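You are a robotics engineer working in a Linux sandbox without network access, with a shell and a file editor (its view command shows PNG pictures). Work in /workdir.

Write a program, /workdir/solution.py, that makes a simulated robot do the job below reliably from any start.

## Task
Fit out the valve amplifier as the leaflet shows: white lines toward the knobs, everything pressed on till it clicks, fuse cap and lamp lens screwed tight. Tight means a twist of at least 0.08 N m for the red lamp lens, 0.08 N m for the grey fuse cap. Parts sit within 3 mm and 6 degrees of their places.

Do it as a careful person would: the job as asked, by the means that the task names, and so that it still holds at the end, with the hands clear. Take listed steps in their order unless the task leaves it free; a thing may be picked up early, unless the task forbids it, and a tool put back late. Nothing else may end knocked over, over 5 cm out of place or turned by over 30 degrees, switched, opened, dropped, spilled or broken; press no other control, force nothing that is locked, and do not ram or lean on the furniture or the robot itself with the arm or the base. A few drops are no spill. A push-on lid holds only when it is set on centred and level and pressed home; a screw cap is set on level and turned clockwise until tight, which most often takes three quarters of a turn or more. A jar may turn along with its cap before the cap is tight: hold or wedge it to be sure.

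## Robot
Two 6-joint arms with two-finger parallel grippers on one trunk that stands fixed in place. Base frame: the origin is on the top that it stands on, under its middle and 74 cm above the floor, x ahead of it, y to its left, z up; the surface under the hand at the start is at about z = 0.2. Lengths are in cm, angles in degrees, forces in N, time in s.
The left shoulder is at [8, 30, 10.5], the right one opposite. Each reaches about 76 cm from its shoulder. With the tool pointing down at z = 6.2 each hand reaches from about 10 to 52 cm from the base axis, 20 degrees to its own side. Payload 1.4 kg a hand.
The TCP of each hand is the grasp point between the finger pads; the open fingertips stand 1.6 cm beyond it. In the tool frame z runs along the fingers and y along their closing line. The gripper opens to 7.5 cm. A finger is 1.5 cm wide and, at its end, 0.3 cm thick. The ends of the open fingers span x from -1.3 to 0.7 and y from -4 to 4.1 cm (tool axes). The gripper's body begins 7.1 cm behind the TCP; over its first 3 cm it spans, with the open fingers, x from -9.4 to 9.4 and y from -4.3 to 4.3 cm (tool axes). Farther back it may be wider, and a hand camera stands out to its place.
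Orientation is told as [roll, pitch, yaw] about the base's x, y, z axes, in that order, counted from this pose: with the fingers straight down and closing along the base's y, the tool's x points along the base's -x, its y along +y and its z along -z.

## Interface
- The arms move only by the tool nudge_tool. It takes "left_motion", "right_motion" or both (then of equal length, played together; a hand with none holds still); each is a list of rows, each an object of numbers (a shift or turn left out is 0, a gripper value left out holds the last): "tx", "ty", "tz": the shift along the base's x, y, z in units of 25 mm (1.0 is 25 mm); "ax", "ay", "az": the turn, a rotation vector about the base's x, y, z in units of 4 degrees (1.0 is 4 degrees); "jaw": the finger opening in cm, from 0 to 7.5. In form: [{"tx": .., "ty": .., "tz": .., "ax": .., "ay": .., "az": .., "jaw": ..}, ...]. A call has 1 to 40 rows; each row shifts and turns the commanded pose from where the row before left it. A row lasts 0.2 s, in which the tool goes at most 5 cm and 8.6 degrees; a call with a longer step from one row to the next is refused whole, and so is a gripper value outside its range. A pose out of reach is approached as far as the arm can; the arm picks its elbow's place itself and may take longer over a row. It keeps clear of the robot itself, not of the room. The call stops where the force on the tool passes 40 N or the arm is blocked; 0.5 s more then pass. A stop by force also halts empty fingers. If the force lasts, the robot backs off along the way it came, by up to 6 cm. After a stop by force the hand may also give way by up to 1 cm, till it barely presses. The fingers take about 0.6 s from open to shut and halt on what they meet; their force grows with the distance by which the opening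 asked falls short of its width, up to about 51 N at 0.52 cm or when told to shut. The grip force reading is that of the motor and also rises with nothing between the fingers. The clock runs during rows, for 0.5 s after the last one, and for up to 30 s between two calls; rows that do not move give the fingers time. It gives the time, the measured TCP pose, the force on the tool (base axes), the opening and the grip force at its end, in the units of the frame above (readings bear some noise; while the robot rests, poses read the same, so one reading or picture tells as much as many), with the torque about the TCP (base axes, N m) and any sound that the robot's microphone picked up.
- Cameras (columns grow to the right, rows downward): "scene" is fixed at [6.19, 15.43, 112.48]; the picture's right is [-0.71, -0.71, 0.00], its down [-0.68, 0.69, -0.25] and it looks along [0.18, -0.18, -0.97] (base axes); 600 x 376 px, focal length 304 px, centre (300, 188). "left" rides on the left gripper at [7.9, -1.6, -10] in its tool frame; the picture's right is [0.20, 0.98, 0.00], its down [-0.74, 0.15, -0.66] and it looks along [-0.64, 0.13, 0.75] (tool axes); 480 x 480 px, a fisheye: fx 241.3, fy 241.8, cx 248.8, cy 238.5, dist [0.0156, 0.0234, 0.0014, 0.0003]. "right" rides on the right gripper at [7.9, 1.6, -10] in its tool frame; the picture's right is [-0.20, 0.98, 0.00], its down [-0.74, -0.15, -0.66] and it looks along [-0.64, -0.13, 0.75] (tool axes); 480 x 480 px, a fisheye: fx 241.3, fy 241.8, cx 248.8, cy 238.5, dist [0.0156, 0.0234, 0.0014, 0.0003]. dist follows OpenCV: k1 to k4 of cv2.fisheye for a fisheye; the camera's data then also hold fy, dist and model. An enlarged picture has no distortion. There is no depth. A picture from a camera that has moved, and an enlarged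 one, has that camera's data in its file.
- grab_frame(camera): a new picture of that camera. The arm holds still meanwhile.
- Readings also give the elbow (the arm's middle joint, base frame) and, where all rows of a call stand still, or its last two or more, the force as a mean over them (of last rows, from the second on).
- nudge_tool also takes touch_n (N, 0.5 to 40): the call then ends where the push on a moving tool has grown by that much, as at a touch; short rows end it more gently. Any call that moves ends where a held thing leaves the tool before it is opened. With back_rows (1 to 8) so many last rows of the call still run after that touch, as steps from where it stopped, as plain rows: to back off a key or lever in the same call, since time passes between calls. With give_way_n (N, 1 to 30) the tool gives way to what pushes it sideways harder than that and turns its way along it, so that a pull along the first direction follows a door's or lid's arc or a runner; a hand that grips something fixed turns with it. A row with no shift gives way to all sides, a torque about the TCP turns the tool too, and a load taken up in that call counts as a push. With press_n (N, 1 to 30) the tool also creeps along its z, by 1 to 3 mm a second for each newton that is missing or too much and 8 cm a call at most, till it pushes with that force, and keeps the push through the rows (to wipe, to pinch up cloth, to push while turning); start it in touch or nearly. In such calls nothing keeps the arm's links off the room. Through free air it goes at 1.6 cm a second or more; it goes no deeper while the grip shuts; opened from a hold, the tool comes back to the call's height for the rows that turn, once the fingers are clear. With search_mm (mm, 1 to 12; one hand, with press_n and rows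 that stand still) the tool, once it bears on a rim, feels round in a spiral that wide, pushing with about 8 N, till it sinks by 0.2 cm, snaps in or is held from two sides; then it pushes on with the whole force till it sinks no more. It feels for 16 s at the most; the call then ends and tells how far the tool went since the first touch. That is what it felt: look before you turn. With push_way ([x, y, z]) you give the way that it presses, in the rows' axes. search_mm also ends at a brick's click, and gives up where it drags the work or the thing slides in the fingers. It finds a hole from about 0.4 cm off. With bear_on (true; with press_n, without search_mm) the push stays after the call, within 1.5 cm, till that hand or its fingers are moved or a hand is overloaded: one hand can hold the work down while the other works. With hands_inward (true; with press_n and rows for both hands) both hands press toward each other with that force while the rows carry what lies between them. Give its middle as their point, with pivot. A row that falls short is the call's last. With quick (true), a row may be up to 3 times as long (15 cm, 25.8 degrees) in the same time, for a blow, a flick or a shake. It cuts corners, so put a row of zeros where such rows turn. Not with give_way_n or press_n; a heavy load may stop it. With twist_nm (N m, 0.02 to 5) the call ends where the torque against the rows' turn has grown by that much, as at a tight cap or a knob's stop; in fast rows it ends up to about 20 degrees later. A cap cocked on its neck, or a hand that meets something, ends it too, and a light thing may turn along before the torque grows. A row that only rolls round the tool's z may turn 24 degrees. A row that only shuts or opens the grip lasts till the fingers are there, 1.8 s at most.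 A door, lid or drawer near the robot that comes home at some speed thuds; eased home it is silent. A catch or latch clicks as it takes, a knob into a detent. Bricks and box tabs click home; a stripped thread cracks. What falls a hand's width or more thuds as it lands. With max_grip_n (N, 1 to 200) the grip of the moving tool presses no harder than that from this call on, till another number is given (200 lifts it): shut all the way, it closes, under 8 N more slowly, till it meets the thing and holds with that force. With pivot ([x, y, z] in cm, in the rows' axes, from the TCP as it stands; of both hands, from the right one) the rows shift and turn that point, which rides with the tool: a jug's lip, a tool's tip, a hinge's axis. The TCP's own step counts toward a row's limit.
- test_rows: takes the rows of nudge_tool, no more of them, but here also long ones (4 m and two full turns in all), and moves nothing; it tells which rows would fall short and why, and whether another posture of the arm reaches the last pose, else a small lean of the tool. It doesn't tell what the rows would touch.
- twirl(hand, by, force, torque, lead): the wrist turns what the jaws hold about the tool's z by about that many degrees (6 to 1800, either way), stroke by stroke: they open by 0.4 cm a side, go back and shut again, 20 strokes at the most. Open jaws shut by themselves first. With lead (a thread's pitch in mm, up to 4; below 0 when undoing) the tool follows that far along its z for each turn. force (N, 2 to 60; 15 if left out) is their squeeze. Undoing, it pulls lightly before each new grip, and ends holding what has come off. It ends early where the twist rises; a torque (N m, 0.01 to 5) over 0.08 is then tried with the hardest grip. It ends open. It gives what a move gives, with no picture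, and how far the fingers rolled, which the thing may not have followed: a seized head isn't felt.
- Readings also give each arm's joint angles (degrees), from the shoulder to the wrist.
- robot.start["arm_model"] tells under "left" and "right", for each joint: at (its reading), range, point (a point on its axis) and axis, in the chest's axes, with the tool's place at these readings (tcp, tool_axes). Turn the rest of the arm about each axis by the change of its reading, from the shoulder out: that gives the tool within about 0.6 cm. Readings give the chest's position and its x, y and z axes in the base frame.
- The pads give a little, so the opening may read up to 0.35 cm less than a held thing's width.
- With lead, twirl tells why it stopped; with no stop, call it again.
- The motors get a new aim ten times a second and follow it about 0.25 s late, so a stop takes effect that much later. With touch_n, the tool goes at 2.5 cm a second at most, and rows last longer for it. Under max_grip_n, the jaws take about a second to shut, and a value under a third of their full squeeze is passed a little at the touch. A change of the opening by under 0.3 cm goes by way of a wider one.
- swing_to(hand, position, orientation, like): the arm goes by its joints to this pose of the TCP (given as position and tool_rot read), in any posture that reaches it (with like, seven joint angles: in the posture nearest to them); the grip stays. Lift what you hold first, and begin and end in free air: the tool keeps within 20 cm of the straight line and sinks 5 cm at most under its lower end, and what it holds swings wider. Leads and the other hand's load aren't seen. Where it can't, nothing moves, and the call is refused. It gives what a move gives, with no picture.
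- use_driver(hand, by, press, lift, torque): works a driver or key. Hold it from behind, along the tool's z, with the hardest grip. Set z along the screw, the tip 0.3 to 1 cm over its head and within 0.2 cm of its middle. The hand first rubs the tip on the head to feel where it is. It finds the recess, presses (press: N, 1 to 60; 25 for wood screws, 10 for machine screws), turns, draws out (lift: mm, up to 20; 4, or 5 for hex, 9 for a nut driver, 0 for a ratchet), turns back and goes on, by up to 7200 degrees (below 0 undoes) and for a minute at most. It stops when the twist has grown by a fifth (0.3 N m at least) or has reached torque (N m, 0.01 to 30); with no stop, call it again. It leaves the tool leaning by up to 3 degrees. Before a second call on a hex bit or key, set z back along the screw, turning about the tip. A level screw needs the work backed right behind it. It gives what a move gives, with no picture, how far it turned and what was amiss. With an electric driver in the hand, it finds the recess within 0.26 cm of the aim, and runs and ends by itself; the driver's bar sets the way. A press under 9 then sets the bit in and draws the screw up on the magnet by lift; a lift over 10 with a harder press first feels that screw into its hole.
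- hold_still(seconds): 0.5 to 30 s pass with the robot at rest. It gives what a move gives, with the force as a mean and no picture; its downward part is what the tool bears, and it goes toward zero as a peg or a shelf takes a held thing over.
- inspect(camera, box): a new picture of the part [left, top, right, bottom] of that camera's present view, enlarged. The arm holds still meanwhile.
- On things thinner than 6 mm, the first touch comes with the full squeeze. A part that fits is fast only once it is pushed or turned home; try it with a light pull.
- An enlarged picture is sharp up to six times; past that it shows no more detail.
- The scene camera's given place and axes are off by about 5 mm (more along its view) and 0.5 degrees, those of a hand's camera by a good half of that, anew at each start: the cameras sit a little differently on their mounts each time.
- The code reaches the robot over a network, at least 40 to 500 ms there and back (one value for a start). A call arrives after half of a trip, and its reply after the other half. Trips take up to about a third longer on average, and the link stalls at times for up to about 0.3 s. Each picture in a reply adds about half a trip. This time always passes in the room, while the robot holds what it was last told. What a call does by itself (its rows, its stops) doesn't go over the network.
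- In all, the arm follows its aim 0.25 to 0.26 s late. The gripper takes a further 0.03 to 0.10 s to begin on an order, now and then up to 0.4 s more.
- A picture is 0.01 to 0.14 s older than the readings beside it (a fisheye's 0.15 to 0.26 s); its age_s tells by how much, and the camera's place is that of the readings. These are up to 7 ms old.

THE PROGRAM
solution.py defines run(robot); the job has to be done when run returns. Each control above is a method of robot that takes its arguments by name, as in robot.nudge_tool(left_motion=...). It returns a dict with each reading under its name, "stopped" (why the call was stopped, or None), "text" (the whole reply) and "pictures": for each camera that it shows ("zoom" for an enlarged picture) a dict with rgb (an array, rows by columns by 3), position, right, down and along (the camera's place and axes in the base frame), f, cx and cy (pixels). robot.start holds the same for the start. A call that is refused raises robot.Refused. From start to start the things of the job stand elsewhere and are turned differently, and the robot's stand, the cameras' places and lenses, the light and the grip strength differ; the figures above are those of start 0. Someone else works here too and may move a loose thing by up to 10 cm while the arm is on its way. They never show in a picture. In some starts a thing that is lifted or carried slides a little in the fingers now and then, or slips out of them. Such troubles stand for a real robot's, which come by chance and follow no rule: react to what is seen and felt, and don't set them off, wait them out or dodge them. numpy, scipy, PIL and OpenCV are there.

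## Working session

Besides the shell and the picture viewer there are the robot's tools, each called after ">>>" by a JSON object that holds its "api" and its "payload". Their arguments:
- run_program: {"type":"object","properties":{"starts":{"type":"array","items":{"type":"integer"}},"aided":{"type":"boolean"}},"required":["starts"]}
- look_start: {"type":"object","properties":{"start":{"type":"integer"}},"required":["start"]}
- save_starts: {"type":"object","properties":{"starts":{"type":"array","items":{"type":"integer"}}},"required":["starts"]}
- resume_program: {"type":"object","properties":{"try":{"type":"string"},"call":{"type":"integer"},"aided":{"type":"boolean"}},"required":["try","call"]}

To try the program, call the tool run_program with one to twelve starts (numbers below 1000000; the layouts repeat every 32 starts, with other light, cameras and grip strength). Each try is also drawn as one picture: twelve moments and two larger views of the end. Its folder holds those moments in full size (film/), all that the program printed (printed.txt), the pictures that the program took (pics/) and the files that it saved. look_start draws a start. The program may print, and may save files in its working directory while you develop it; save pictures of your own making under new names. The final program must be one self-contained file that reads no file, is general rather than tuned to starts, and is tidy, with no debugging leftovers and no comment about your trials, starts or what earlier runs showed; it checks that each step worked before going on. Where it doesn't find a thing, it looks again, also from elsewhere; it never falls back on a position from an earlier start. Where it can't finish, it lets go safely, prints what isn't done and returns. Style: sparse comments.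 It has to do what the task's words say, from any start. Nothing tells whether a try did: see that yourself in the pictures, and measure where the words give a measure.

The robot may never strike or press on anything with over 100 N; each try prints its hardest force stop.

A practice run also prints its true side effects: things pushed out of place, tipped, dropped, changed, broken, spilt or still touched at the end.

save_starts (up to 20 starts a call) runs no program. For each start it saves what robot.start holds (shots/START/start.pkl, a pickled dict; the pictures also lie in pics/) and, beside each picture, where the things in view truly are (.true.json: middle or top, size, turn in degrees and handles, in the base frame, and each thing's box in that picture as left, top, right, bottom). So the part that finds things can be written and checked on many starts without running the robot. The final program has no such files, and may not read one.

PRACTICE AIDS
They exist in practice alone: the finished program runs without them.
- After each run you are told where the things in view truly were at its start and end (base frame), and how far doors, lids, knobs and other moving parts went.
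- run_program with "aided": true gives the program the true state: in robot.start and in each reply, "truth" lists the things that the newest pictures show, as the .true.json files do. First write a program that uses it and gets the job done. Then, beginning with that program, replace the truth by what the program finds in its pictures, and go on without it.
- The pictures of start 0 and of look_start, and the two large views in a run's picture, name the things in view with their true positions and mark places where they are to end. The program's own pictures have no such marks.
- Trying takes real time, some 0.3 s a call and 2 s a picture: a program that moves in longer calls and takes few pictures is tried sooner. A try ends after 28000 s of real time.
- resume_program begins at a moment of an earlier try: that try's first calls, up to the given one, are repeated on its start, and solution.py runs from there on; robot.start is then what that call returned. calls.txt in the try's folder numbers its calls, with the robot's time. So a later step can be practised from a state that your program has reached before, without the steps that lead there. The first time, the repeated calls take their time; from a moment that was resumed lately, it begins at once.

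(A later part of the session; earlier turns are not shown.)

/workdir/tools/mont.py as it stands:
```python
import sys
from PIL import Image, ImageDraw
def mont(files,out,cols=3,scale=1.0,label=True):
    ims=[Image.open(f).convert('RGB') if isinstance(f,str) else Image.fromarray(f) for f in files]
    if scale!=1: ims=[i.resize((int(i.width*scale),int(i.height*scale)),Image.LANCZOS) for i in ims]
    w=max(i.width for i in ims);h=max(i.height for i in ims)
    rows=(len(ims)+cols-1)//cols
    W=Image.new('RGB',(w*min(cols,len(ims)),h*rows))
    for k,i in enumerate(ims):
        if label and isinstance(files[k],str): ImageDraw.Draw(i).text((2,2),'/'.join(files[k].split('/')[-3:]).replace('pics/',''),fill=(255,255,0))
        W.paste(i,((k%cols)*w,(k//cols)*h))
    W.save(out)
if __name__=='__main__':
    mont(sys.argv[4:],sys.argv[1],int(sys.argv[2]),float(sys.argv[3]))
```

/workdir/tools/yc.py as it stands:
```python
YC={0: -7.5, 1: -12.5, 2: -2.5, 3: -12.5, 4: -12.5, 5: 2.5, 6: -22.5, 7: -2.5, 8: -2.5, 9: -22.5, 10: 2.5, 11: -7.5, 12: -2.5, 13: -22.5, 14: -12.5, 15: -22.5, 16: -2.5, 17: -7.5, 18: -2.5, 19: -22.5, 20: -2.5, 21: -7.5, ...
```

```bash
cd /workdir; cat tools/ev.sh; cat tools/id0.py; cat tools/id3.py; cat src/find.py
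```

```text
for r in "$@"; do echo "== $r"; grep -E "FOUND|SNAG|SEATED|FAILED|CRASH|END|TEXT|press False|put down|REFUSED" runs/$r/log.txt | grep -v "heard: snap'\]\|torque grew" | sed -E 's/^\[([0-9]+) [0-9]+s p[0-9]+\]/\1/; s/ +/ /g; s/-?\.00?\b/.0/g; s/(; )?the commanded pose.*//; s/TEXT nudge_tool//; s/out of reach, approached as far as the arm can//; s/\(the readings are from after the stop\)//' | grep -vE "SEATED \w+ \[\.0 \.0 (\.0|-\.3)\] yaw -?[012]?(\.0)? ?tilt 0 fitted True" | awk '/FOUND/{s=$1" FOUND";for(i=3;i<=NF;i++){if($i~/\?/)s=s" "$i; if($i~/^ERR/)s=s" "$(i-3)" "$(i-2)" "$(i-1)" "$i" "$(i+1)" "$(i+2)};print s;next}{print}' | cut -c1-${W:-150} | head -${N:-40}; done
from sv import *
import os
os.makedirs('/tmp/id',exist_ok=True)
for f in sorted(glob.glob('runs/*/views.pkl')):
    run=f[:-10];yc=ycof(run)
    if int(run[5:8])<24: continue
    for n,tag,views,a,truth in records(run,('identify',)):
        name='%s_%d'%(run[5:].replace('start',''),n)
        if len(a)<5: continue
        if not os.path.exists('/tmp/id/%s.pkl'%name): pickle.dump((views,a,yc),open('/tmp/id/%s.pkl'%name,'wb'))
from id1 import *
ims=[]
for a in sys.argv[1:]:
    name,c=a.split(':');c=np.array(eval(c),float)
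    V,cells,fallen,stand,parts,kinds,miss,tr=load_id(name);row=[]
    print([(SN[m[0]],m[1],m[2]) for m in miss if np.linalg.norm(m[1]-c)<6])
    for v in V:
        if v.inside(v.project(c)) and v.scale(c)>4:
            h=10;I=Image.fromarray(np.clip(v.patch(c,h,130/h).rgb,0,255).astype(np.uint8));ImageDraw.Draw(I).text((1,1),'%s %.0f %d'%(name,v.scale(c),v.sees(c+UP)),fill=(0,255,255));row.append(np.array(I))
    ims+=(row+[np.zeros((9,9,3),np.uint8)]*4)[:4]
mont(ims,'/tmp/a.png',4)


def colour_cast(view):
    """A camera's tint, from how it shows the chassis' grey deck."""
    P = lattice(np.array([-2.0, 0, DECK]), (8, 15), 1.0).reshape(-1, 3)
    tone = np.log(view.tones(view.project(P[view.sees(P)]), 1.0))
    return np.float32(np.median(tone - tone.mean(1, keepdims=True), 0) - (-0.025, 0.04, -0.015))


def features(view, blur):
    """For each pixel: its colour as in the colour table, and the doubled direction of its edge."""
    tone = np.log(cv2.GaussianBlur(view.rgb.astype(np.float32), (0, 0), max(0.5 * blur, 0.7)) + 12) - view.cast
    gx, gy = (cv2.Sobel(tone, -1, k, 1 - k) * max(blur, 1.4) / 8 for k in (1, 0))
    xx, yy, xy = (gx * gx).sum(-1), (gy * gy).sum(-1), (gx * gy).sum(-1)
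    edge = cv2.GaussianBlur(np.dstack([xx - yy, 2 * xy, xx + yy]), (0, 0), max(0.6 * blur, 0.7))
    colour = tone @ np.float32([(1, 0, 1 / 3), (-1, -1, 1 / 3), (0, 1, 1 / 3)])
    return colour, edge[..., :2] / (edge[..., 2:] + 0.02)


def edge_fit(kind, foot, axis, view, maps, shown):
    """For N poses, the weighted fit of all four sides of the outline to the edges in one view, and the weight."""
    eye = view.eye.astype(np.float32)
    spacing = min(0.9, 0.25 * kind.length)
    P, across, weight = kind.sketch.outline(foot, axis, eye, spacing)
    uv = view.project(P)
    u, v = np.moveaxis(view.project(P + 0.002 * np.cross(across, eye - P)) - uv, -1, 0)
    edge = view.read(uv, maps[1])
    fit = (edge[..., 0] * (v * v - u * u) - 2 * edge[..., 1] * u * v) / (u * u + v * v + 1e-9)
    weight = weight * shown(P, uv) / weight.sum(1, keepdims=True)
    _, _, angle, slope, side, _ = kind.sketch.table(spacing)
    angle = np.where(side == 0, angle, side * (math.pi / 2 - np.arctan(slope)))
    sides = np.maximum(np.cos(angle[:, None] - np.arange(4) * math.pi / 2), 0) ** 2
    each = (np.maximum((fit * weight) @ sides, 0) + 0.006) / (weight @ sides + 0.03)
    return np.stack([4 / (1 / (each + 0.08)).sum(1) * weight.sum(1), weight.sum(1)])[..., None]


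def colour_fit(kind, foot, axis, view, maps, shown):
    """For N poses, how well each of the part's colours shows and stands out in one view, weighted, and the weights."""
    spot, normal, beside, tint, spread = kind.skin
    R, out, high = facing(foot, axis, view.eye.astype(np.float32))
    p = spot.T[:, None]
    d = np.stack([out, 0 * out, high]) - p
    P = foot[:, None] + spot @ R
    uv = view.project(P)
    square = (d * normal.T[:, None]).sum(0) / np.hypot(d[0], d[2])
    weight = np.clip(2 * square - 0.3, 0, 1) * ~kind.shape.hidden(p, d) * shown(P, uv)
    colour = view.read(uv, maps[0])
    fit = 1 / (1 + ((((colour - tint) / spread) ** 2).sum(-1) / 4.5) ** 2)
    fit = np.maximum(fit, 0.4 * normal[:, 2] * (colour[..., 2] > 5.25))
    change = (colour - view.read(view.project(foot[:, None] + beside @ R), maps[0])) ** 2 @ np.float32((120, 120, 25))
    return np.stack([fit * weight * change / (change + 1), weight]) @ kind.patches


def gather(fit, sets, views, blur):
    """Sums a fit over the views that show each pose; sets are (kind, middles, axes)."""
    sums = [np.zeros((2, len(middle), kind.patches.shape[1]), np.float32) for kind, middle, _ in sets]
    for view in views:
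        maps = None
        for (kind, middle, axis), total in zip(sets, sums):
            top = middle + 0.8 * kind.radius * UP
            seen = np.flatnonzero(view.inside(view.project(top)) & (view.scale(top) > 4))
            _, first, back = np.unique(np.rint(top[seen]) @ (1e6, 1e3, 1), return_index=True, return_inverse=True)
            seen = seen[view.sees(top[seen[first]])[back]]
            for at in range(0, len(seen), 1500):
                k = seen[at:at + 1500]
                maps = maps or features(view, blur * np.median(view.scale(middle[seen])))
                foot, up = np.float32([middle[k] - axis[k] * kind.length / 2, axis[k]])
                total[:, k] += fit(kind, foot, up, view, maps, lambda P, uv: view.inside(uv)) / (1 + (view.doubt / blur) ** 2)
    return sums


def colour_score(sums):
    share = sums[1] / (sums[1] + 0.5) + 0.2
    share[:, 0] = 1.2
    return np.exp(1.6 * (np.log((sums[0] + 0.025) / (sums[1] + 0.1)) * share).sum(1) / share.sum(1))


def edge_score(sums):
    return np.sqrt(sums[0, :, 0] / (sums[1, :, 0] + 0.35))


def likeness(kind, T, views, shifts):
    """How much like a part of this kind the views look at a pose: over 0.2 for most that are one."""
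    colours, edges = np.zeros((2, 1, 1)), np.zeros((2, 1, 1))
    for view, shift in zip(views, shifts):
        foot, axis = np.float32([[T[:3, 3] + shift], [T[:3, 2]]])
        scale = min(14 / min(kind.radius, 1), view.scale(foot[0]))
        patch = view.patch(foot[0] + axis[0] * kind.length / 2, 0.6 * kind.length + 2, scale)
        given = kind, foot, axis, patch, features(patch, 2.0), lambda P, uv: view.sees(P)
        colours, edges = colours + colour_fit(*given), edges + edge_fit(*given)
    return float(colour_score(colours)[0] * edge_score(edges)[0])


def ground(P):
    """Height of the table, the rack or the chassis under each point."""
    x, y = np.abs(P[..., 0]), P[..., 1]
    return np.where((x < 11.5) & (abs(y) < 16), DECK, np.where((x < 12.7) & (y > 20) & (y < 32.4), RACK_TOP, MAT / 2))


def lean(P):
    """The way in which a valve at each point would lean on the chassis, if it is near enough."""
    ways = spin(2, np.arange(0, 360, 90))[:, :, 0]
    return (ground(P[..., None, :] + 3 * ways) > ground(P)[..., None] + 4) @ ways


def foot_height(kind, P):
    floor = ground(P)
    return np.where((floor == RACK_TOP) & (kind.length > 3) & (kind is not CAN), 0.6 if kind.line else MAT, floor)


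def grounded(kind, T):
    """A pose set plumb on what is under it, or for a lying part kept from sinking in."""
    middle = apply(T, kind.length / 2 * UP)
    if T[2, 2] > (0.99 if kind.line and lean(middle).any() else 0.9):
        return pose(frame(UP, T[:3, 0]), (middle[0], middle[1], foot_height(kind, middle)))
    return raised(T, max(MAT / 2 + kind.radius - 0.03 * kind.slant - middle[2], 0))


def resting_poses(kind, cells, step, lying):
    """Middles and axes of a part at rest about the cells of a 2 cm grid."""
    count = round(2 / step)
    fine = np.array([(i, j, 0) for i in range(count) for j in range(count)]) * 2 / count - (1 - 1 / count, 1 - 1 / count, 0)
    P = (cells[:, None] + fine).reshape(-1, 3)
    if not lying:
        P[:, 2] = foot_height(kind, P) + kind.length / 2
        leaning = P[lean(P).any(1) & bool(kind.line)]
        return np.r_[P, leaning], unit(np.r_[0 * P, 0.25 * lean(leaning)] + UP)
    P[:, 2] = ground(P) + kind.radius
    turns = spin(2, np.linspace(0, 360, max(12, round(2.4 * kind.length / step)), endpoint=False))
    middle, axis = np.repeat(P, len(turns), 0), np.tile(turns[:, :, 0], (len(P), 1))
    rise = ground(middle + 0.4 * kind.length * axis) - ground(middle - 0.4 * kind.length * axis)
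    axis = unit(axis + np.clip(rise * 2 / kind.length, -1.2, 1.2)[:, None] * UP)
    middle[:, 2] = np.where(rise == 0, middle[:, 2], 0.9 + np.abs(axis[:, 2]) * kind.length / 2)
    return middle, axis


def propose(wanted, views, cells):
    """Rough poses of parts among the cells, as (kind, pose); wanted are (kind, lying)."""
    rough = []
    for coarse, step in ((False, 0.5), (True, 1.0)):
        sets = [(kind, *resting_poses(kind, cells, step, lying)) for kind, lying in wanted if (lying and kind.length > 4) == coarse]
        colours = [colour_score(sums) for sums in gather(colour_fit, sets, views, 0.5 * step)]
        picks = [np.argsort(-score)[:8000] for score in colours]
        sets = [(kind, middle[k], axis[k]) for (kind, middle, axis), k in zip(sets, picks)]
        for (kind, middle, axis), colour, k, edges in zip(sets, colours, picks, gather(edge_fit, sets, views, 0.5 * step)):
            score = colour[k] * edge_score(edges)
            least = 0.15 * score.max()
            for _ in range(8):
                k = score.argmax()
                if score[k] > least:
                    rough.append((kind, pose(frame(axis[k]), middle[k] - axis[k] * kind.length / 2)))
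                score[(np.linalg.norm(middle - middle[k], axis=1) < 1.3 + 0.15 * kind.length) & (axis @ axis[k] > 0.6)] = 0
    return rough


def at_rest(kind, T, aside, up=0.3, turn=3.0):
    """What is known of a part that rests about so many cm from a pose."""
    middle = pose(p=(0, 0, kind.length / 2))
    turn = turn * np.array((1, 1, 0.3) if abs(T[2, 2]) > 0.9 else (2, 2, 2.7))
    known = near(T @ middle, (aside, aside, up), turn)
    return lambda X: known(X @ middle)


def examine(kind, T, views):
    """Refines a rough pose in the views that show it best; gives its likeness and the pose."""
    spots = apply(T, kind.balls[:, :3]) + 0.7 * kind.radius * UP
    worth = np.array([view.sees(spots).mean() * min(view.scale(spots[0]) - 4, 10) / (1 + view.doubt) for view in views])
    views = [views[k] for k in np.argsort(-worth)[:4] if worth[k] > 0.3 * worth.max()]
    if worth.max() < 1:
        return 0.0, T
    T, _, shifts = align(kind.sketch, views, T, at_rest(kind, T, 0.4), (1.2, 0.5), 0.3 * min(kind.radius, 1))
    return likeness(kind, T, views, shifts), T


def prove(kind, T, views, known, reach=1.0):
    """Fits a part to near views: how well they bear it out (over 0 if it is there), its pose, and the views' shifts."""
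    T, share, shifts = align(kind.shape, views, T, known, (reach, 0.4 * reach, 0.15), 0.15 * min(1.0, 2 * kind.radius))
    return share - kind.least_share + 0.1 * math.log(likeness(kind, T, views, shifts) / 0.15 + 1e-3), T, shifts


def scrutinise(kind, T, views):
    """Like prove, for a part that rests about a pose; a lying one is also tried shifted, swung and end for end."""
    starts, best, base = [T], (-np.inf,), min(2.4, kind.length / 2)
    if T[2, 2] < 0.9:
        starts += [backed(T, share * kind.length) for share in (0.12, -0.12)]
        for height, turn in ((base, 180), (kind.length / 2, 180), (base, 18), (base, -18)):
            pivot = pose(p=apply(T, height * UP))
            starts.append(pivot @ pose(spin(2, turn)) @ inv(pivot) @ T)
    elif len(views) > 1:
        starts += [raised(T, 0.5), raised(T, 1.0)]
    for start in starts:
        if best[0] < 0.17:
            fit = prove(kind, start, views, at_rest(kind, start, 0.4, 0.1 if T[2, 2] > 0.9 else 0.2))
            best = fit if fit[0] > best[0] + 0.03 else best
    return best


def in_view(kind, T, view):
    """The share of a part's outline that a view shows."""
    P, _, weight = kind.shape.outline(T[None, :3, 3], T[None, :3, 2], view.eye, 0.3)
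    return (view.sees(P) * weight).sum() / weight.sum()


def overlap(kind, T, other, U):
    gaps = np.linalg.norm(apply(T, kind.balls[:, :3])[:, None] - apply(U, other.balls[:, :3]), axis=-1)
    return (gaps < 0.8 * (kind.balls[:, 3:] + other.balls[:, 3])).any()
```

```bash
cd /workdir; grep -v "^\[[0-9]* [0-9]*s p[0-9]*\]     \(reg\|measure\|line\|home\)" runs/037_start161/log.txt | awk -F'[[ ]' '$2>=100 && $2<=260' | cut -c1-330 | head -70
```

```text
[103 162s p39]     verify 1 f[-9.7 22.9 1.8] proof 0.21 (72/22) sh [-.00 .05 .05]  ERR[-.1 .0 .0] tilt1/0
[106 167s p40]     verify 1 K[-.1 -39.5 1.1] proof 0.14 (59/41) sh [-.00 -.02 .31]  ERR[.1 -.2 -.1] tilt1/0
[109 172s p41]     verify 1 T[-11.5 37.3 1.8]L-7 proof 0.22 (60/20) sh [.03 -.08 .01]  ERR[.1 -.1 -.0] tilt88/90
[112 176s p42]     verify 1 B[17.0 31.4 2.1]L89 proof 0.23 (59/25) sh [.08 .01 -.19]  ERR[.2 .0 .0] tilt83/84
[115 180s p43]     verify 1 C[11.5 32.6 2.9]L98 proof 0.07 (24/5) sh [-.07 -.02 .31]  ERR[.6 -2.4 .3] tilt110/66
[118 185s p44]     verify 2 C[11.5 32.6 2.9]L98 proof -0.02 (27/3) sh [-.02 -.06 .20] [-.09 .05 .49]  ERR[.6 -2.4 .5] tilt111/66
[121 188s p45]     verify 1 C[10.9 35.2 2.1]L-48 proof -0.28 (29/2) sh [.13 .01 -.04]  ERR[.4 .2 -.6] tilt75/66
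[124 192s p46]     verify 1 C[-24.0 -43.0 1.9]L-89 proof -0.18 (21/0) sh [.11 .10 -.09]  ERR[-46.8 -68.4 .2] tilt88/90
[127 195s p47]     verify 1 C[10.8 34.7 2.0]L14 proof -0.18 (29/3) sh [-.17 .04 -.19]  ERR[-4.2 -1.3 -.8] tilt76/66
[127 195s p47]   FOUND C[23.2 26.6 1.9]L360.00 C? r[-18.6 4.2 4.0]0.00 r[3.0 34.2 2.4]L-860.33 can[-1.4 -21.7 4.3]0.00 can[17.8 -39.4 4.4]0.00 B[3.3 23.2 6.4]0.00 B[17.1 31.4 2.0]L880.00 T[-11.4 37.2 1.8]L-70.00 f[-9.7 23.0 1.8]0.00 lens[-11.0 -31.2 1.0]0.00 cap[14.9 -28.7 1.3]0.00 K[-.1 -39.5 1.1]0.00 k[9.7 -28.9 1.1]0.00 k[-7.
[142 223s p53]   survey 200 6
[142 223s p53]   FOUND C?
[184 295s p71]   survey 1230 18
[187 303s p72]     verify 1 C[-23.8 -45.6 1.9]L-86 proof -0.16 (23/10) sh [-.15 -.21 -.05]  ERR[-47.0 -72.5 .1] tilt74/90
[190 305s p73]     verify 1 C[-23.8 -41.8 1.9]L-87 proof -0.14 (25/5) sh [-.15 .10 -.22]  ERR[-47.0 -69.3 .1] tilt81/90
[193 309s p74]     verify 1 C[10.9 35.3 1.9]L-66 proof 0.01 (44/13) sh [.20 .03 .26]  ERR[-.0 .2 -.7] tilt72/66
[196 314s p75]     verify 2 C[10.9 35.3 1.9]L-66 proof -0.09 (29/17) sh [.12 -.17 -.09] [-.02 .31 .10]  ERR[.4 .6 -.8] tilt89/66
[196 314s p75]   FOUND C?
[196 314s p75] STEP 0 C cpu31 real407
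[196 314s p75]  study C[23.2 26.6 1.9]L36
[200 321s p77]     study 2 [-.20 -.12 -.16][.1 -.1 -.1] proof 0.19 (51/40) sh [-.01 -.00 -.02] [.16 .01 .02]  ERR[.1 -.1 -.0] tilt90/90
[200 321s p77]  pick C[23.1 26.5 1.7]L36 left turn-170 tilt110 h5.9 jaw+0.7 cost 26.6 RELAY
[203 328s p78]     pick 1 [.00 .00 -.05][.4 -.6 .0] proof 0.18 (54/25) sh [.22 .27 .11]  ERR[.1 -.1 .0] tilt89/90
[214 344s p78]   grip 3.37 True
[224 364s p79]  put down C[-25.2 24.4 1.9]L-29
[224 364s p79]  study C[-25.2 24.4 1.9]L-29
[229 374s p81]     study 2 [-.04 .26 -.26][-.3 -.5 -.4] proof 0.35 (66/42) sh [.01 -.01 -.02] [-.19 .22 -.07]  ERR[-.0 .1 -.1] tilt92/90
[229 374s p81]  pick C[-25.2 24.7 1.6]L-30 right turn-180 tilt65 h6.4 jaw+2.4 cost 12.9
[233 386s p82]     pick 1 [-.00 -.01 .04][.3 .5 .1] proof 0.29 (63/31) sh [-.18 .11 -.10]  ERR[-.1 .1 -.1] tilt92/90
[236 391s p82]   grip 3.43 True
[237 393s p82]   seat the rack[-10 29]-100 turn-180 tilt65 h6.4
[239 396s p82]   TEXT nudge_tool stopped in row 9 (right hand): the held thing left the tool; the commanded pose is now the measured one ['stopped in row 9 (right hand): the held thing left the tool; the commanded pose is now the measured one']
[239 396s p82]  SNAG the right arm was stopped on its way @ persist:2356 <lambda>:2592 fit:2367 insert:2182 offer:2136 reach:1601 go:1438 travel:838
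[254 435s p86]   survey 200 4
[254 435s p86]   FOUND C[-22.5 24.7 1.9]L-690.00 C?
[254 435s p86]  study C[-22.5 24.7 1.9]L-69
[260 451s p88]     study 2 [-.03 -.09 -.19][-.4 -.2 .0] proof 0.24 (58/31) sh [-.01 -.01 -.02] [.12 .15 -.01]  ERR[.0 -.0 -.0] tilt89/90
[260 451s p88]  pick C[-22.6 24.6 1.7]L-69 left turn0 tilt70 h6.4 jaw+2.4 cost 12.2
```

```bash
cd /workdir; grep -v "^\[[0-9]* [0-9]*s p[0-9]*\]     \(reg\|measure\|line\|home\)" runs/037_start161/log.txt | awk -F'[[ ]' '($2>=360 && $2<=490) || ($2>=690 && $2<=900)' | cut -c1-200 | grep -v "FOUND C" | head -90; cat tools/id1.py tools/sv.py
```

```text
[390 676s p123]   survey 1388 19
[394 686s p124]     verify 1 C[12.4 .1 4.0]L135 proof -0.36 (33/0) sh [.04 -.13 .01]  ERR[5.2 -3.6 -7.6] tilt36/0
[397 691s p125]     verify 1 C[10.3 36.1 2.1]L-62 proof 0.01 (31/15) sh [.12 -.14 .28]  ERR[-.1 .9 -.5] tilt89/66
[400 695s p126]     verify 2 C[10.3 36.1 2.1]L-62 proof -0.15 (24/3) sh [.04 -.20 .27] [.13 .09 .01]  ERR[-.1 1.0 -.5] tilt88/66
[403 702s p127]     verify 1 C[-23.8 -45.5 1.9]L-88 proof -0.20 (22/6) sh [.05 .06 .01]  ERR[-31.6 -48.4 -8.9] tilt86/0
[406 704s p128]     verify 1 C[-23.8 -42.8 1.9]L-85 proof -0.10 (34/6) sh [.03 .09 .15]  ERR[-31.5 -45.6 -8.9] tilt72/0
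[409 710s p129]     verify 2 C[-23.8 -42.8 1.9]L-85 proof -0.19 (23/9) sh [-.14 .26 -.04] [.24 -.33 -.12]  ERR[-31.4 -45.9 -9.0] tilt71/0
[450 768s p149]   survey 1388 20
[453 777s p150]     verify 1 C[-23.5 -42.7 1.9]L-96 proof -0.16 (22/4) sh [-.13 -.06 .00]  ERR[-31.4 -44.8 -9.0] tilt87/0
[484 816s p167]   survey 1388 17
[487 825s p168]     verify 1 C[12.2 5.5 4.4]L-117 proof -0.41 (23/1) sh [.12 -.12 .15]  ERR[4.6 2.3 -6.4] tilt42/0
[490 832s p169]     verify 1 C[-23.1 -44.5 1.9]L-99 proof -0.28 (19/0) sh [.00 .17 -.01]  ERR[-30.7 -46.1 -8.9] tilt82/0
[490 832s p169] FAILED 1 no blue capacitor is to be seen
[490 832s p169] STEP 2 r cpu68 real1015
[490 832s p169]  study r[-18.6 4.2 4.0]
[694 1170s p207]   TEXT nudge_tool None ['heard: snap']
[695 1172s p207]   press True dip:0.42 2:0.07
[700 1176s p209]     check 2 [.00 .00 .01][.1 -.1 -.0] 0.47 sh [.20 .19 .02] [.04 .01 .03]  ERR[-.0 -.0 -.0] tilt0/0 yaw-0
[700 1176s p209]   IN B True
[700 1176s p209]   SEATED B [-.0 -.0 .0] yaw 0.0 tilt 0 fitted True
[700 1176s p209] STEP 7 B cpu85 real1433
[700 1176s p209]  study B[17.1 31.4 2.0]L88
[704 1182s p211]     study 2 [-.07 -.02 -.23][-.2 .0 .1] proof 0.21 (55/32) sh [-.00 -.01 -.04] [.05 .08 .24]  ERR[.1 .0 -.2] tilt84/84
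[704 1182s p211]  pick B[17.0 31.4 1.8]L88 left turn-100 tilt70 h7.7 jaw+2.4 cost 13.7
[707 1189s p212]     pick 1 [-.02 -.00 .06][-.6 .0 -.2] proof 0.24 (56/37) sh [.09 .14 .24]  ERR[.1 .0 -.2] tilt84/84
[714 1199s p212]   grip 4.23 True
[715 1202s p212]   TEXT nudge_tool stopped in row 5 (left hand): the held thing left the tool; the commanded pose is now the measured one ['stopped in row 5 (left hand): the held thing left the tool; 
[716 1202s p212]   seat the rack[3 29]40 turn-100 tilt70 h7.7
[727 1223s p214]   seat the rack[-3 23]140 turn122 tilt67 h6.6
[734 1240s p216]   seat None turn123 tilt68 h4.7
[734 1240s p216]  SNAG no place to put the big brown valve down @ persist:2356 <lambda>:2592 fit:2367 insert:2184 put_down:2068
[749 1277s p220]   survey 200 4
[752 1282s p221]     verify 1 B[9.3 30.7 2.8]L108 proof -0.44 (20/0) sh [-.23 -.03 -.08]  ERR[-11.3 -6.3 .7] tilt115/84
[755 1286s p222]     verify 1 B[12.6 23.2 2.6]L14 proof -0.39 (29/1) sh [-.06 -.05 .00]  ERR[-8.4 -7.3 .1] tilt114/84
[758 1290s p223]     verify 1 B[-1.7 10.0 12.0] proof -0.58 (15/0) sh [-.09 .00 .27]  ERR[-2.7 9.9 -.1] tilt2/0 yaw-180
[799 1351s p242]   survey 1388 19
[802 1363s p243]     verify 1 B[22.3 30.8 2.1]L77 proof 0.10 (35/5) sh [.07 .06 -.27]  ERR[.2 .1 -.0] tilt84/84
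[805 1366s p244]     verify 1 C[10.9 35.5 2.5]L-100 proof 0.10 (28/3) sh [.05 .10 -.12]  ERR[.1 .1 -.2] tilt71/70
[805 1366s p244]  study B[22.4 30.9 2.0]L77
[809 1374s p246]     study 2 [-.50 .01 -.08][-.7 .2 -.4] proof 0.03 (21/9) sh [-.04 .01 -.02] [.44 -.17 .08]  ERR[-.3 .2 -.2] tilt84/84
[809 1374s p246]  pick B[21.9 31.0 1.8]L77 left turn-20 tilt90 h8.9 jaw+2.4 cost 19.5 RELAY
[812 1383s p247]     pick 1 [.05 -.01 -.02][.2 -.1 .4] proof 0.07 (45/22) sh [.76 .09 .16]  ERR[-.3 .2 -.2] tilt84/84
[815 1387s p247]  SNAG out of the left arm's reach @ persist:2356 <lambda>:2592 fit:2365 fetch:2269 pick:2012 line:846
[815 1387s p247]  study B[21.9 31.0 1.8]L77
[819 1394s p249]     study 2 [.42 -.09 -.21][1.2 -.3 .5] proof 0.15 (36/25) sh [.01 -.00 -.03] [-.00 .03 .31]  ERR[.1 .1 -.2] tilt83/84
[819 1394s p249]  pick B[22.3 30.9 1.8]L77 left turn160 tilt-80 h7.7 jaw+2.4 cost 20.1 RELAY
[823 1399s p250]     pick 1 [-.02 .00 .04][-.4 .1 -.2] proof 0.14 (50/24) sh [.35 .01 .48]  ERR[.1 .1 -.2] tilt84/84
[825 1402s p250]  SNAG out of the left arm's reach @ persist:2356 <lambda>:2592 fit:2365 fetch:2269 pick:2012 line:846
[825 1402s p250]  study B[22.3 30.9 1.8]L77
[830 1414s p252]     study 2 [.11 .04 -.08][-1.3 .3 -.5] proof 0.07 (31/22) sh [.01 .01 -.05] [-.06 -.13 .37]  ERR[.3 .1 -.5] tilt85/84
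[830 1414s p252]  pick B[22.5 30.9 1.5]L77 left turn160 tilt-80 h7.7 jaw+2.4 cost 26.7 RELAY
[833 1419s p253]     pick 1 [.02 .00 -.07][.7 -.2 .2] proof 0.11 (48/24) sh [.11 -.05 .61]  ERR[.3 .1 -.4] tilt84/84
[838 1427s p253]   grip 4.23 True
[840 1430s p253]   TEXT nudge_tool stopped in row 1 (left hand): the held thing left the tool; the commanded pose is now the measured one ['stopped in row 1 (left hand): the held thing left the tool; 
[840 1430s p253]  SNAG the left arm was stopped on its way @ persist:2356 <lambda>:2592 fit:2365 fetch:2271 put_down:2069 reach:1601 go:1438 travel:838
[853 1457s p257]   survey 200 4
[856 1464s p258]     verify 1 B[29.7 28.2 2.1]L57 proof 0.17 (37/25) sh [.25 -.03 -.19]  ERR[.5 -.0 .0] tilt84/84
[856 1464s p258]   FOUND B[30.2 28.2 2.0]L570.00
[856 1464s p258]  study B[30.2 28.2 2.0]L57
[860 1467s p260]     study 1 [.12 .04 -.02][-.1 .1 .0] proof 0.14 (31/23) sh [.07 .02 -.08]  ERR[.6 .0 -.0] tilt84/84
[860 1467s p260]  SNAG the big brown valve is not where it was @ persist:2356 <lambda>:2592 fit:2365 fetch:2268
[872 1494s p264]   survey 200 4
[875 1501s p265]     verify 1 B[29.8 28.3 2.1]L58 proof 0.17 (53/25) sh [.11 .06 -.19]  ERR[.3 .2 .0] tilt82/84
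[875 1501s p265]   FOUND B[30.0 28.4 2.0]L590.00
[875 1501s p265]  study B[30.0 28.4 2.0]L59
[881 1513s p267]     study 2 [-.18 -.02 -.07][-1.8 1.2 -1.3] proof 0.10 (33/22) sh [-.01 .01 -.05] [.08 -.24 .19]  ERR[.2 .1 -.3] tilt84/84
[881 1513s p267]  SNAG the big brown valve is not where it was @ persist:2356 <lambda>:2592 fit:2365 fetch:2268
[893 1540s p271]   survey 200 4
[896 1546s p272]     verify 1 B[29.8 28.3 2.1]L57 proof 0.22 (56/32) sh [.03 -.03 -.08]  ERR[.2 .0 .1] tilt83/84
[896 1546s p272]   FOUND B[29.9 28.2 2.1]L580.00
[896 1546s p272]  study B[29.9 28.2 2.1]L58
[900 1552s p274]     study 2 [-.08 .09 -.16][-1.1 .7 -.9] proof 0.08 (27/13) sh [-.00 .01 -.04] [.09 -.18 .16]  ERR[.2 .1 -.2] tilt85/84
[900 1552s p274]  SNAG the big brown valve is not where it was @ persist:2356 <lambda>:2592 fit:2365 fetch:2268
from dsv import *
import time
def load_id(name):
    views,(cells,fallen,stand,truth,parts),yc=pickle.load(open('/tmp/id/%s.pkl'%name,'rb'))
    V=uncast(name,[unpack(v) for v in views]);parts=[(KN[k],T) for k,T in parts]
    tr=[(NAMES[t['name']],np.array(t['centre'])-[35,yc,0],t.get('tilt') or 0) for t in truth if t['name'] in NAMES and 'cartr' not in t['name']]
    tr=[t for i,t in enumerate(tr) if not any(u[0] is t[0] and np.linalg.norm(u[1]-t[1])<1.5 for u in tr[:i])]
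    kinds=[k for k in KINDS if any(a is k and T is None for a,T in parts)]
    miss=[t for t in tr if t[0] in kinds and not any(a is t[0] and T is not None and np.linalg.norm(mid(a,T)-t[1])<2.5 for a,T in parts)]
    return V,cells,fallen,stand,parts,kinds,miss,tr
def evaluate(name):
    V,cells,fallen,stand,parts,kinds,miss,tr=load_id(name);t0=time.time()
    fixed=chassis_solids()+bench_solids()+body_solids(stand,False)+stud_solids();fixed=[s for s in fixed if s.high[2]>4]
    wanted=[(kind,lying) for kind in kinds for lying in (False,True) if kind is not FUSE and (fallen or kind.line or not lying)]
    def free(kind,T): return clearance(apply(T,kind.balls[None,-1:,:3]),np.zeros(1),fixed)[0]>-.1 and not any(overlap(kind,T,a,U) for a,U in parts if U is not None)
    found=[(k,*examine(k,T,V)) for k,T in propose(wanted,V,cells) if free(k,T)];out=[]
    for k,c,tilt in miss:
        if np.linalg.norm((cells-c)[:,:2],axis=1).min()>2.5 and len(cells)<=200: continue
        mine=[s for a,s,T in found if a is k and np.linalg.norm(mid(k,T)-c)<1.5]
        false=[s for a,s,T in found if a is k and min(np.linalg.norm(mid(k,T)-t[1]) for t in tr)>3]
        s=max(mine,default=0)
        out.append((name,SN[k],c,tilt,s,sum(f>s for f in false),max(false,default=0),sum(v.sees(c+UP*(k.radius*.8))and v.scale(c)>4 for v in V)))
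    return out
if __name__=='__main__':
    from multiprocessing import Pool
    names=[n for n in sorted(f[8:-4] for f in glob.glob('/tmp/id/*.pkl'))]
    R=sum(Pool(2).map(evaluate,names,1),[]);pickle.dump(R,open('/tmp/id1.pkl','wb'))
    print(len(names),len(R),sum(r[4]<.05 or r[5]>1 for r in R))
    for r in R:
        if r[4]<.05 or r[5]>1: print(r[0],r[1],np.round(r[2]),'t%d s%.2f rank%d f%.2f views%d'%r[3:])
import sys,glob;sys.path[:0]=['/tmp','tools']
from lib1 import *
from mont import mont
from yc import YC
def tpose(t,yc):
    k=NAMES[t['name']];tilt=t.get('tilt') or 0
    R=spin(2,t['yaw']-90) if tilt<30 else spin(2,t['yaw']-90)@spin(1,tilt)
    return k,pose(R,np.array(t['centre'])-[35,yc,0]-R[:,2]*k.length/2),tilt
def load(run,f='data'):
    d=pickle.load(open(run+'/'+f+'.pkl','rb'));n=int(run.split('start')[1]);yc=YC[n%32]
    return [unpack(v) for v in d['views']],[tpose(t,yc) for t in d['truth'] if t['name'] in NAMES],d
def load_old(run):
    d=pickle.load(open(run+'/data2.pkl','rb'));yc=d['yc'];V=[]
    for s in d['survey']:
        v=unpack(s[1]);v.screens=chassis_solids()+bench_solids()+body_solids(pose(p=(-35,-yc,0)),False);v.doubt=.3 if s[0]=='scene' else .12
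        for h in SIDE:
            J=chain(h,s[2][h])[1]-[35,yc,0];v.screens+=[rod(a,b,5) for a,b in zip(J[:2],J[1:])]
        V.append(v)
    return V,[tpose(t,yc) for t in d['truth'] if t['name'] in NAMES],d
def all_sets():
    for r in sorted(glob.glob('runs/015_*/data2.pkl')): yield (r[5:-10],)+load_old(r[:-10])
    for r in ['runs/019_start%d'%n for n in (32,33,34,35)]: yield (r[5:],)+load(r)
    for r in sorted(glob.glob('runs/*/survey.pkl')): yield (r[5:-11],)+load(r[:-11],'survey')
KINDS=(CAPACITOR,SMALL,TALL,BIG,CAN,CAP,LENS,BIG_KNOB,KNOB,FUSE);KN={k.name:k for k in KINDS};SN=dict(zip(KINDS,'C r T B can cap lens K k f'.split()))
def records(run,tags=None):
    with open(run+'/views.pkl','rb') as f:
        while True:
            try: r=pickle.load(f)
            except (EOFError,pickle.UnpicklingError): return
            if tags is None or r[1] in tags: yield r
def ycof(run): return YC[int(run.split('start')[1].split('_')[0])%32]
def mid(k,T): return apply(T,(0,0,k.length/2))
def tdist(k,T,truth,yc):
    L=[mid(k,T)-(np.array(t['centre'])-[35,yc,0]) for t in truth or [] if NAMES.get(t['name']) is k]
    return min(L,key=np.linalg.norm) if L else np.ones(3)*99
def cam_of(v):
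    if v.doubt==.07: return 'S'
    f=[s for s in v.screens if len(s.half)==3 and abs(s.half[0]-1.15)<.01 and np.linalg.norm(s.T[:3,3]-v.eye)<17]
    f.sort(key=lambda s:abs(apply(inv(s.T),v.eye)[0]-8.3)+abs(apply(inv(s.T),v.eye)[2]+11.1))
    return 'L' if f and f[0].T[:3,1]@(v.eye-(f[0].T[:3,3]+f[1].T[:3,3])/2)<0 else 'R'
import os
CASTS=pickle.load(open('/tmp/casts.pkl','rb')) if os.path.exists('/tmp/casts.pkl') else {}
def uncast(name,V):
    for v in V:
        if not v.cast.any(): v.cast=CASTS.get((name.rsplit('_',1)[0],cam_of(v)),v.cast)
    return V
```

```bash
cd /workdir; export OMP_NUM_THREADS=1; python3 tools/id0.py; rm -f /tmp/a.png; python3 tools/id3.py $(ls /tmp/id | grep 037_161 | head -1 | sed 's/.pkl//'):10.7,35,2.7 037_161_184:10.7,35,2.7 $(ls /tmp/id | grep 037_170 | sort -t_ -k3 -n | head -1 | sed 's/.pkl//'):-10.4,35.4,1.5; ls /tmp/id | grep "037_1\(61\|70\)"
```

```text
[('C', array([10.7, 35. ,  2.7]), 66)]
[('C', array([10.7, 35. ,  2.7]), 66)]
[('r', array([-10.4,  35.4,   1.5]), 92)]
037_161_142.pkl
037_161_184.pkl
037_161_254.pkl
037_161_390.pkl
037_161_450.pkl
037_161_484.pkl
037_161_749.pkl
037_161_799.pkl
037_161_853.pkl
037_161_872.pkl
037_161_893.pkl
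037_161_90.pkl
037_161_913.pkl
037_170_143.pkl
037_170_187.pkl
037_170_374.pkl
037_170_420.pkl
037_170_469.pkl
037_170_836.pkl
037_170_887.pkl
037_170_910.pkl
037_170_93.pkl
```

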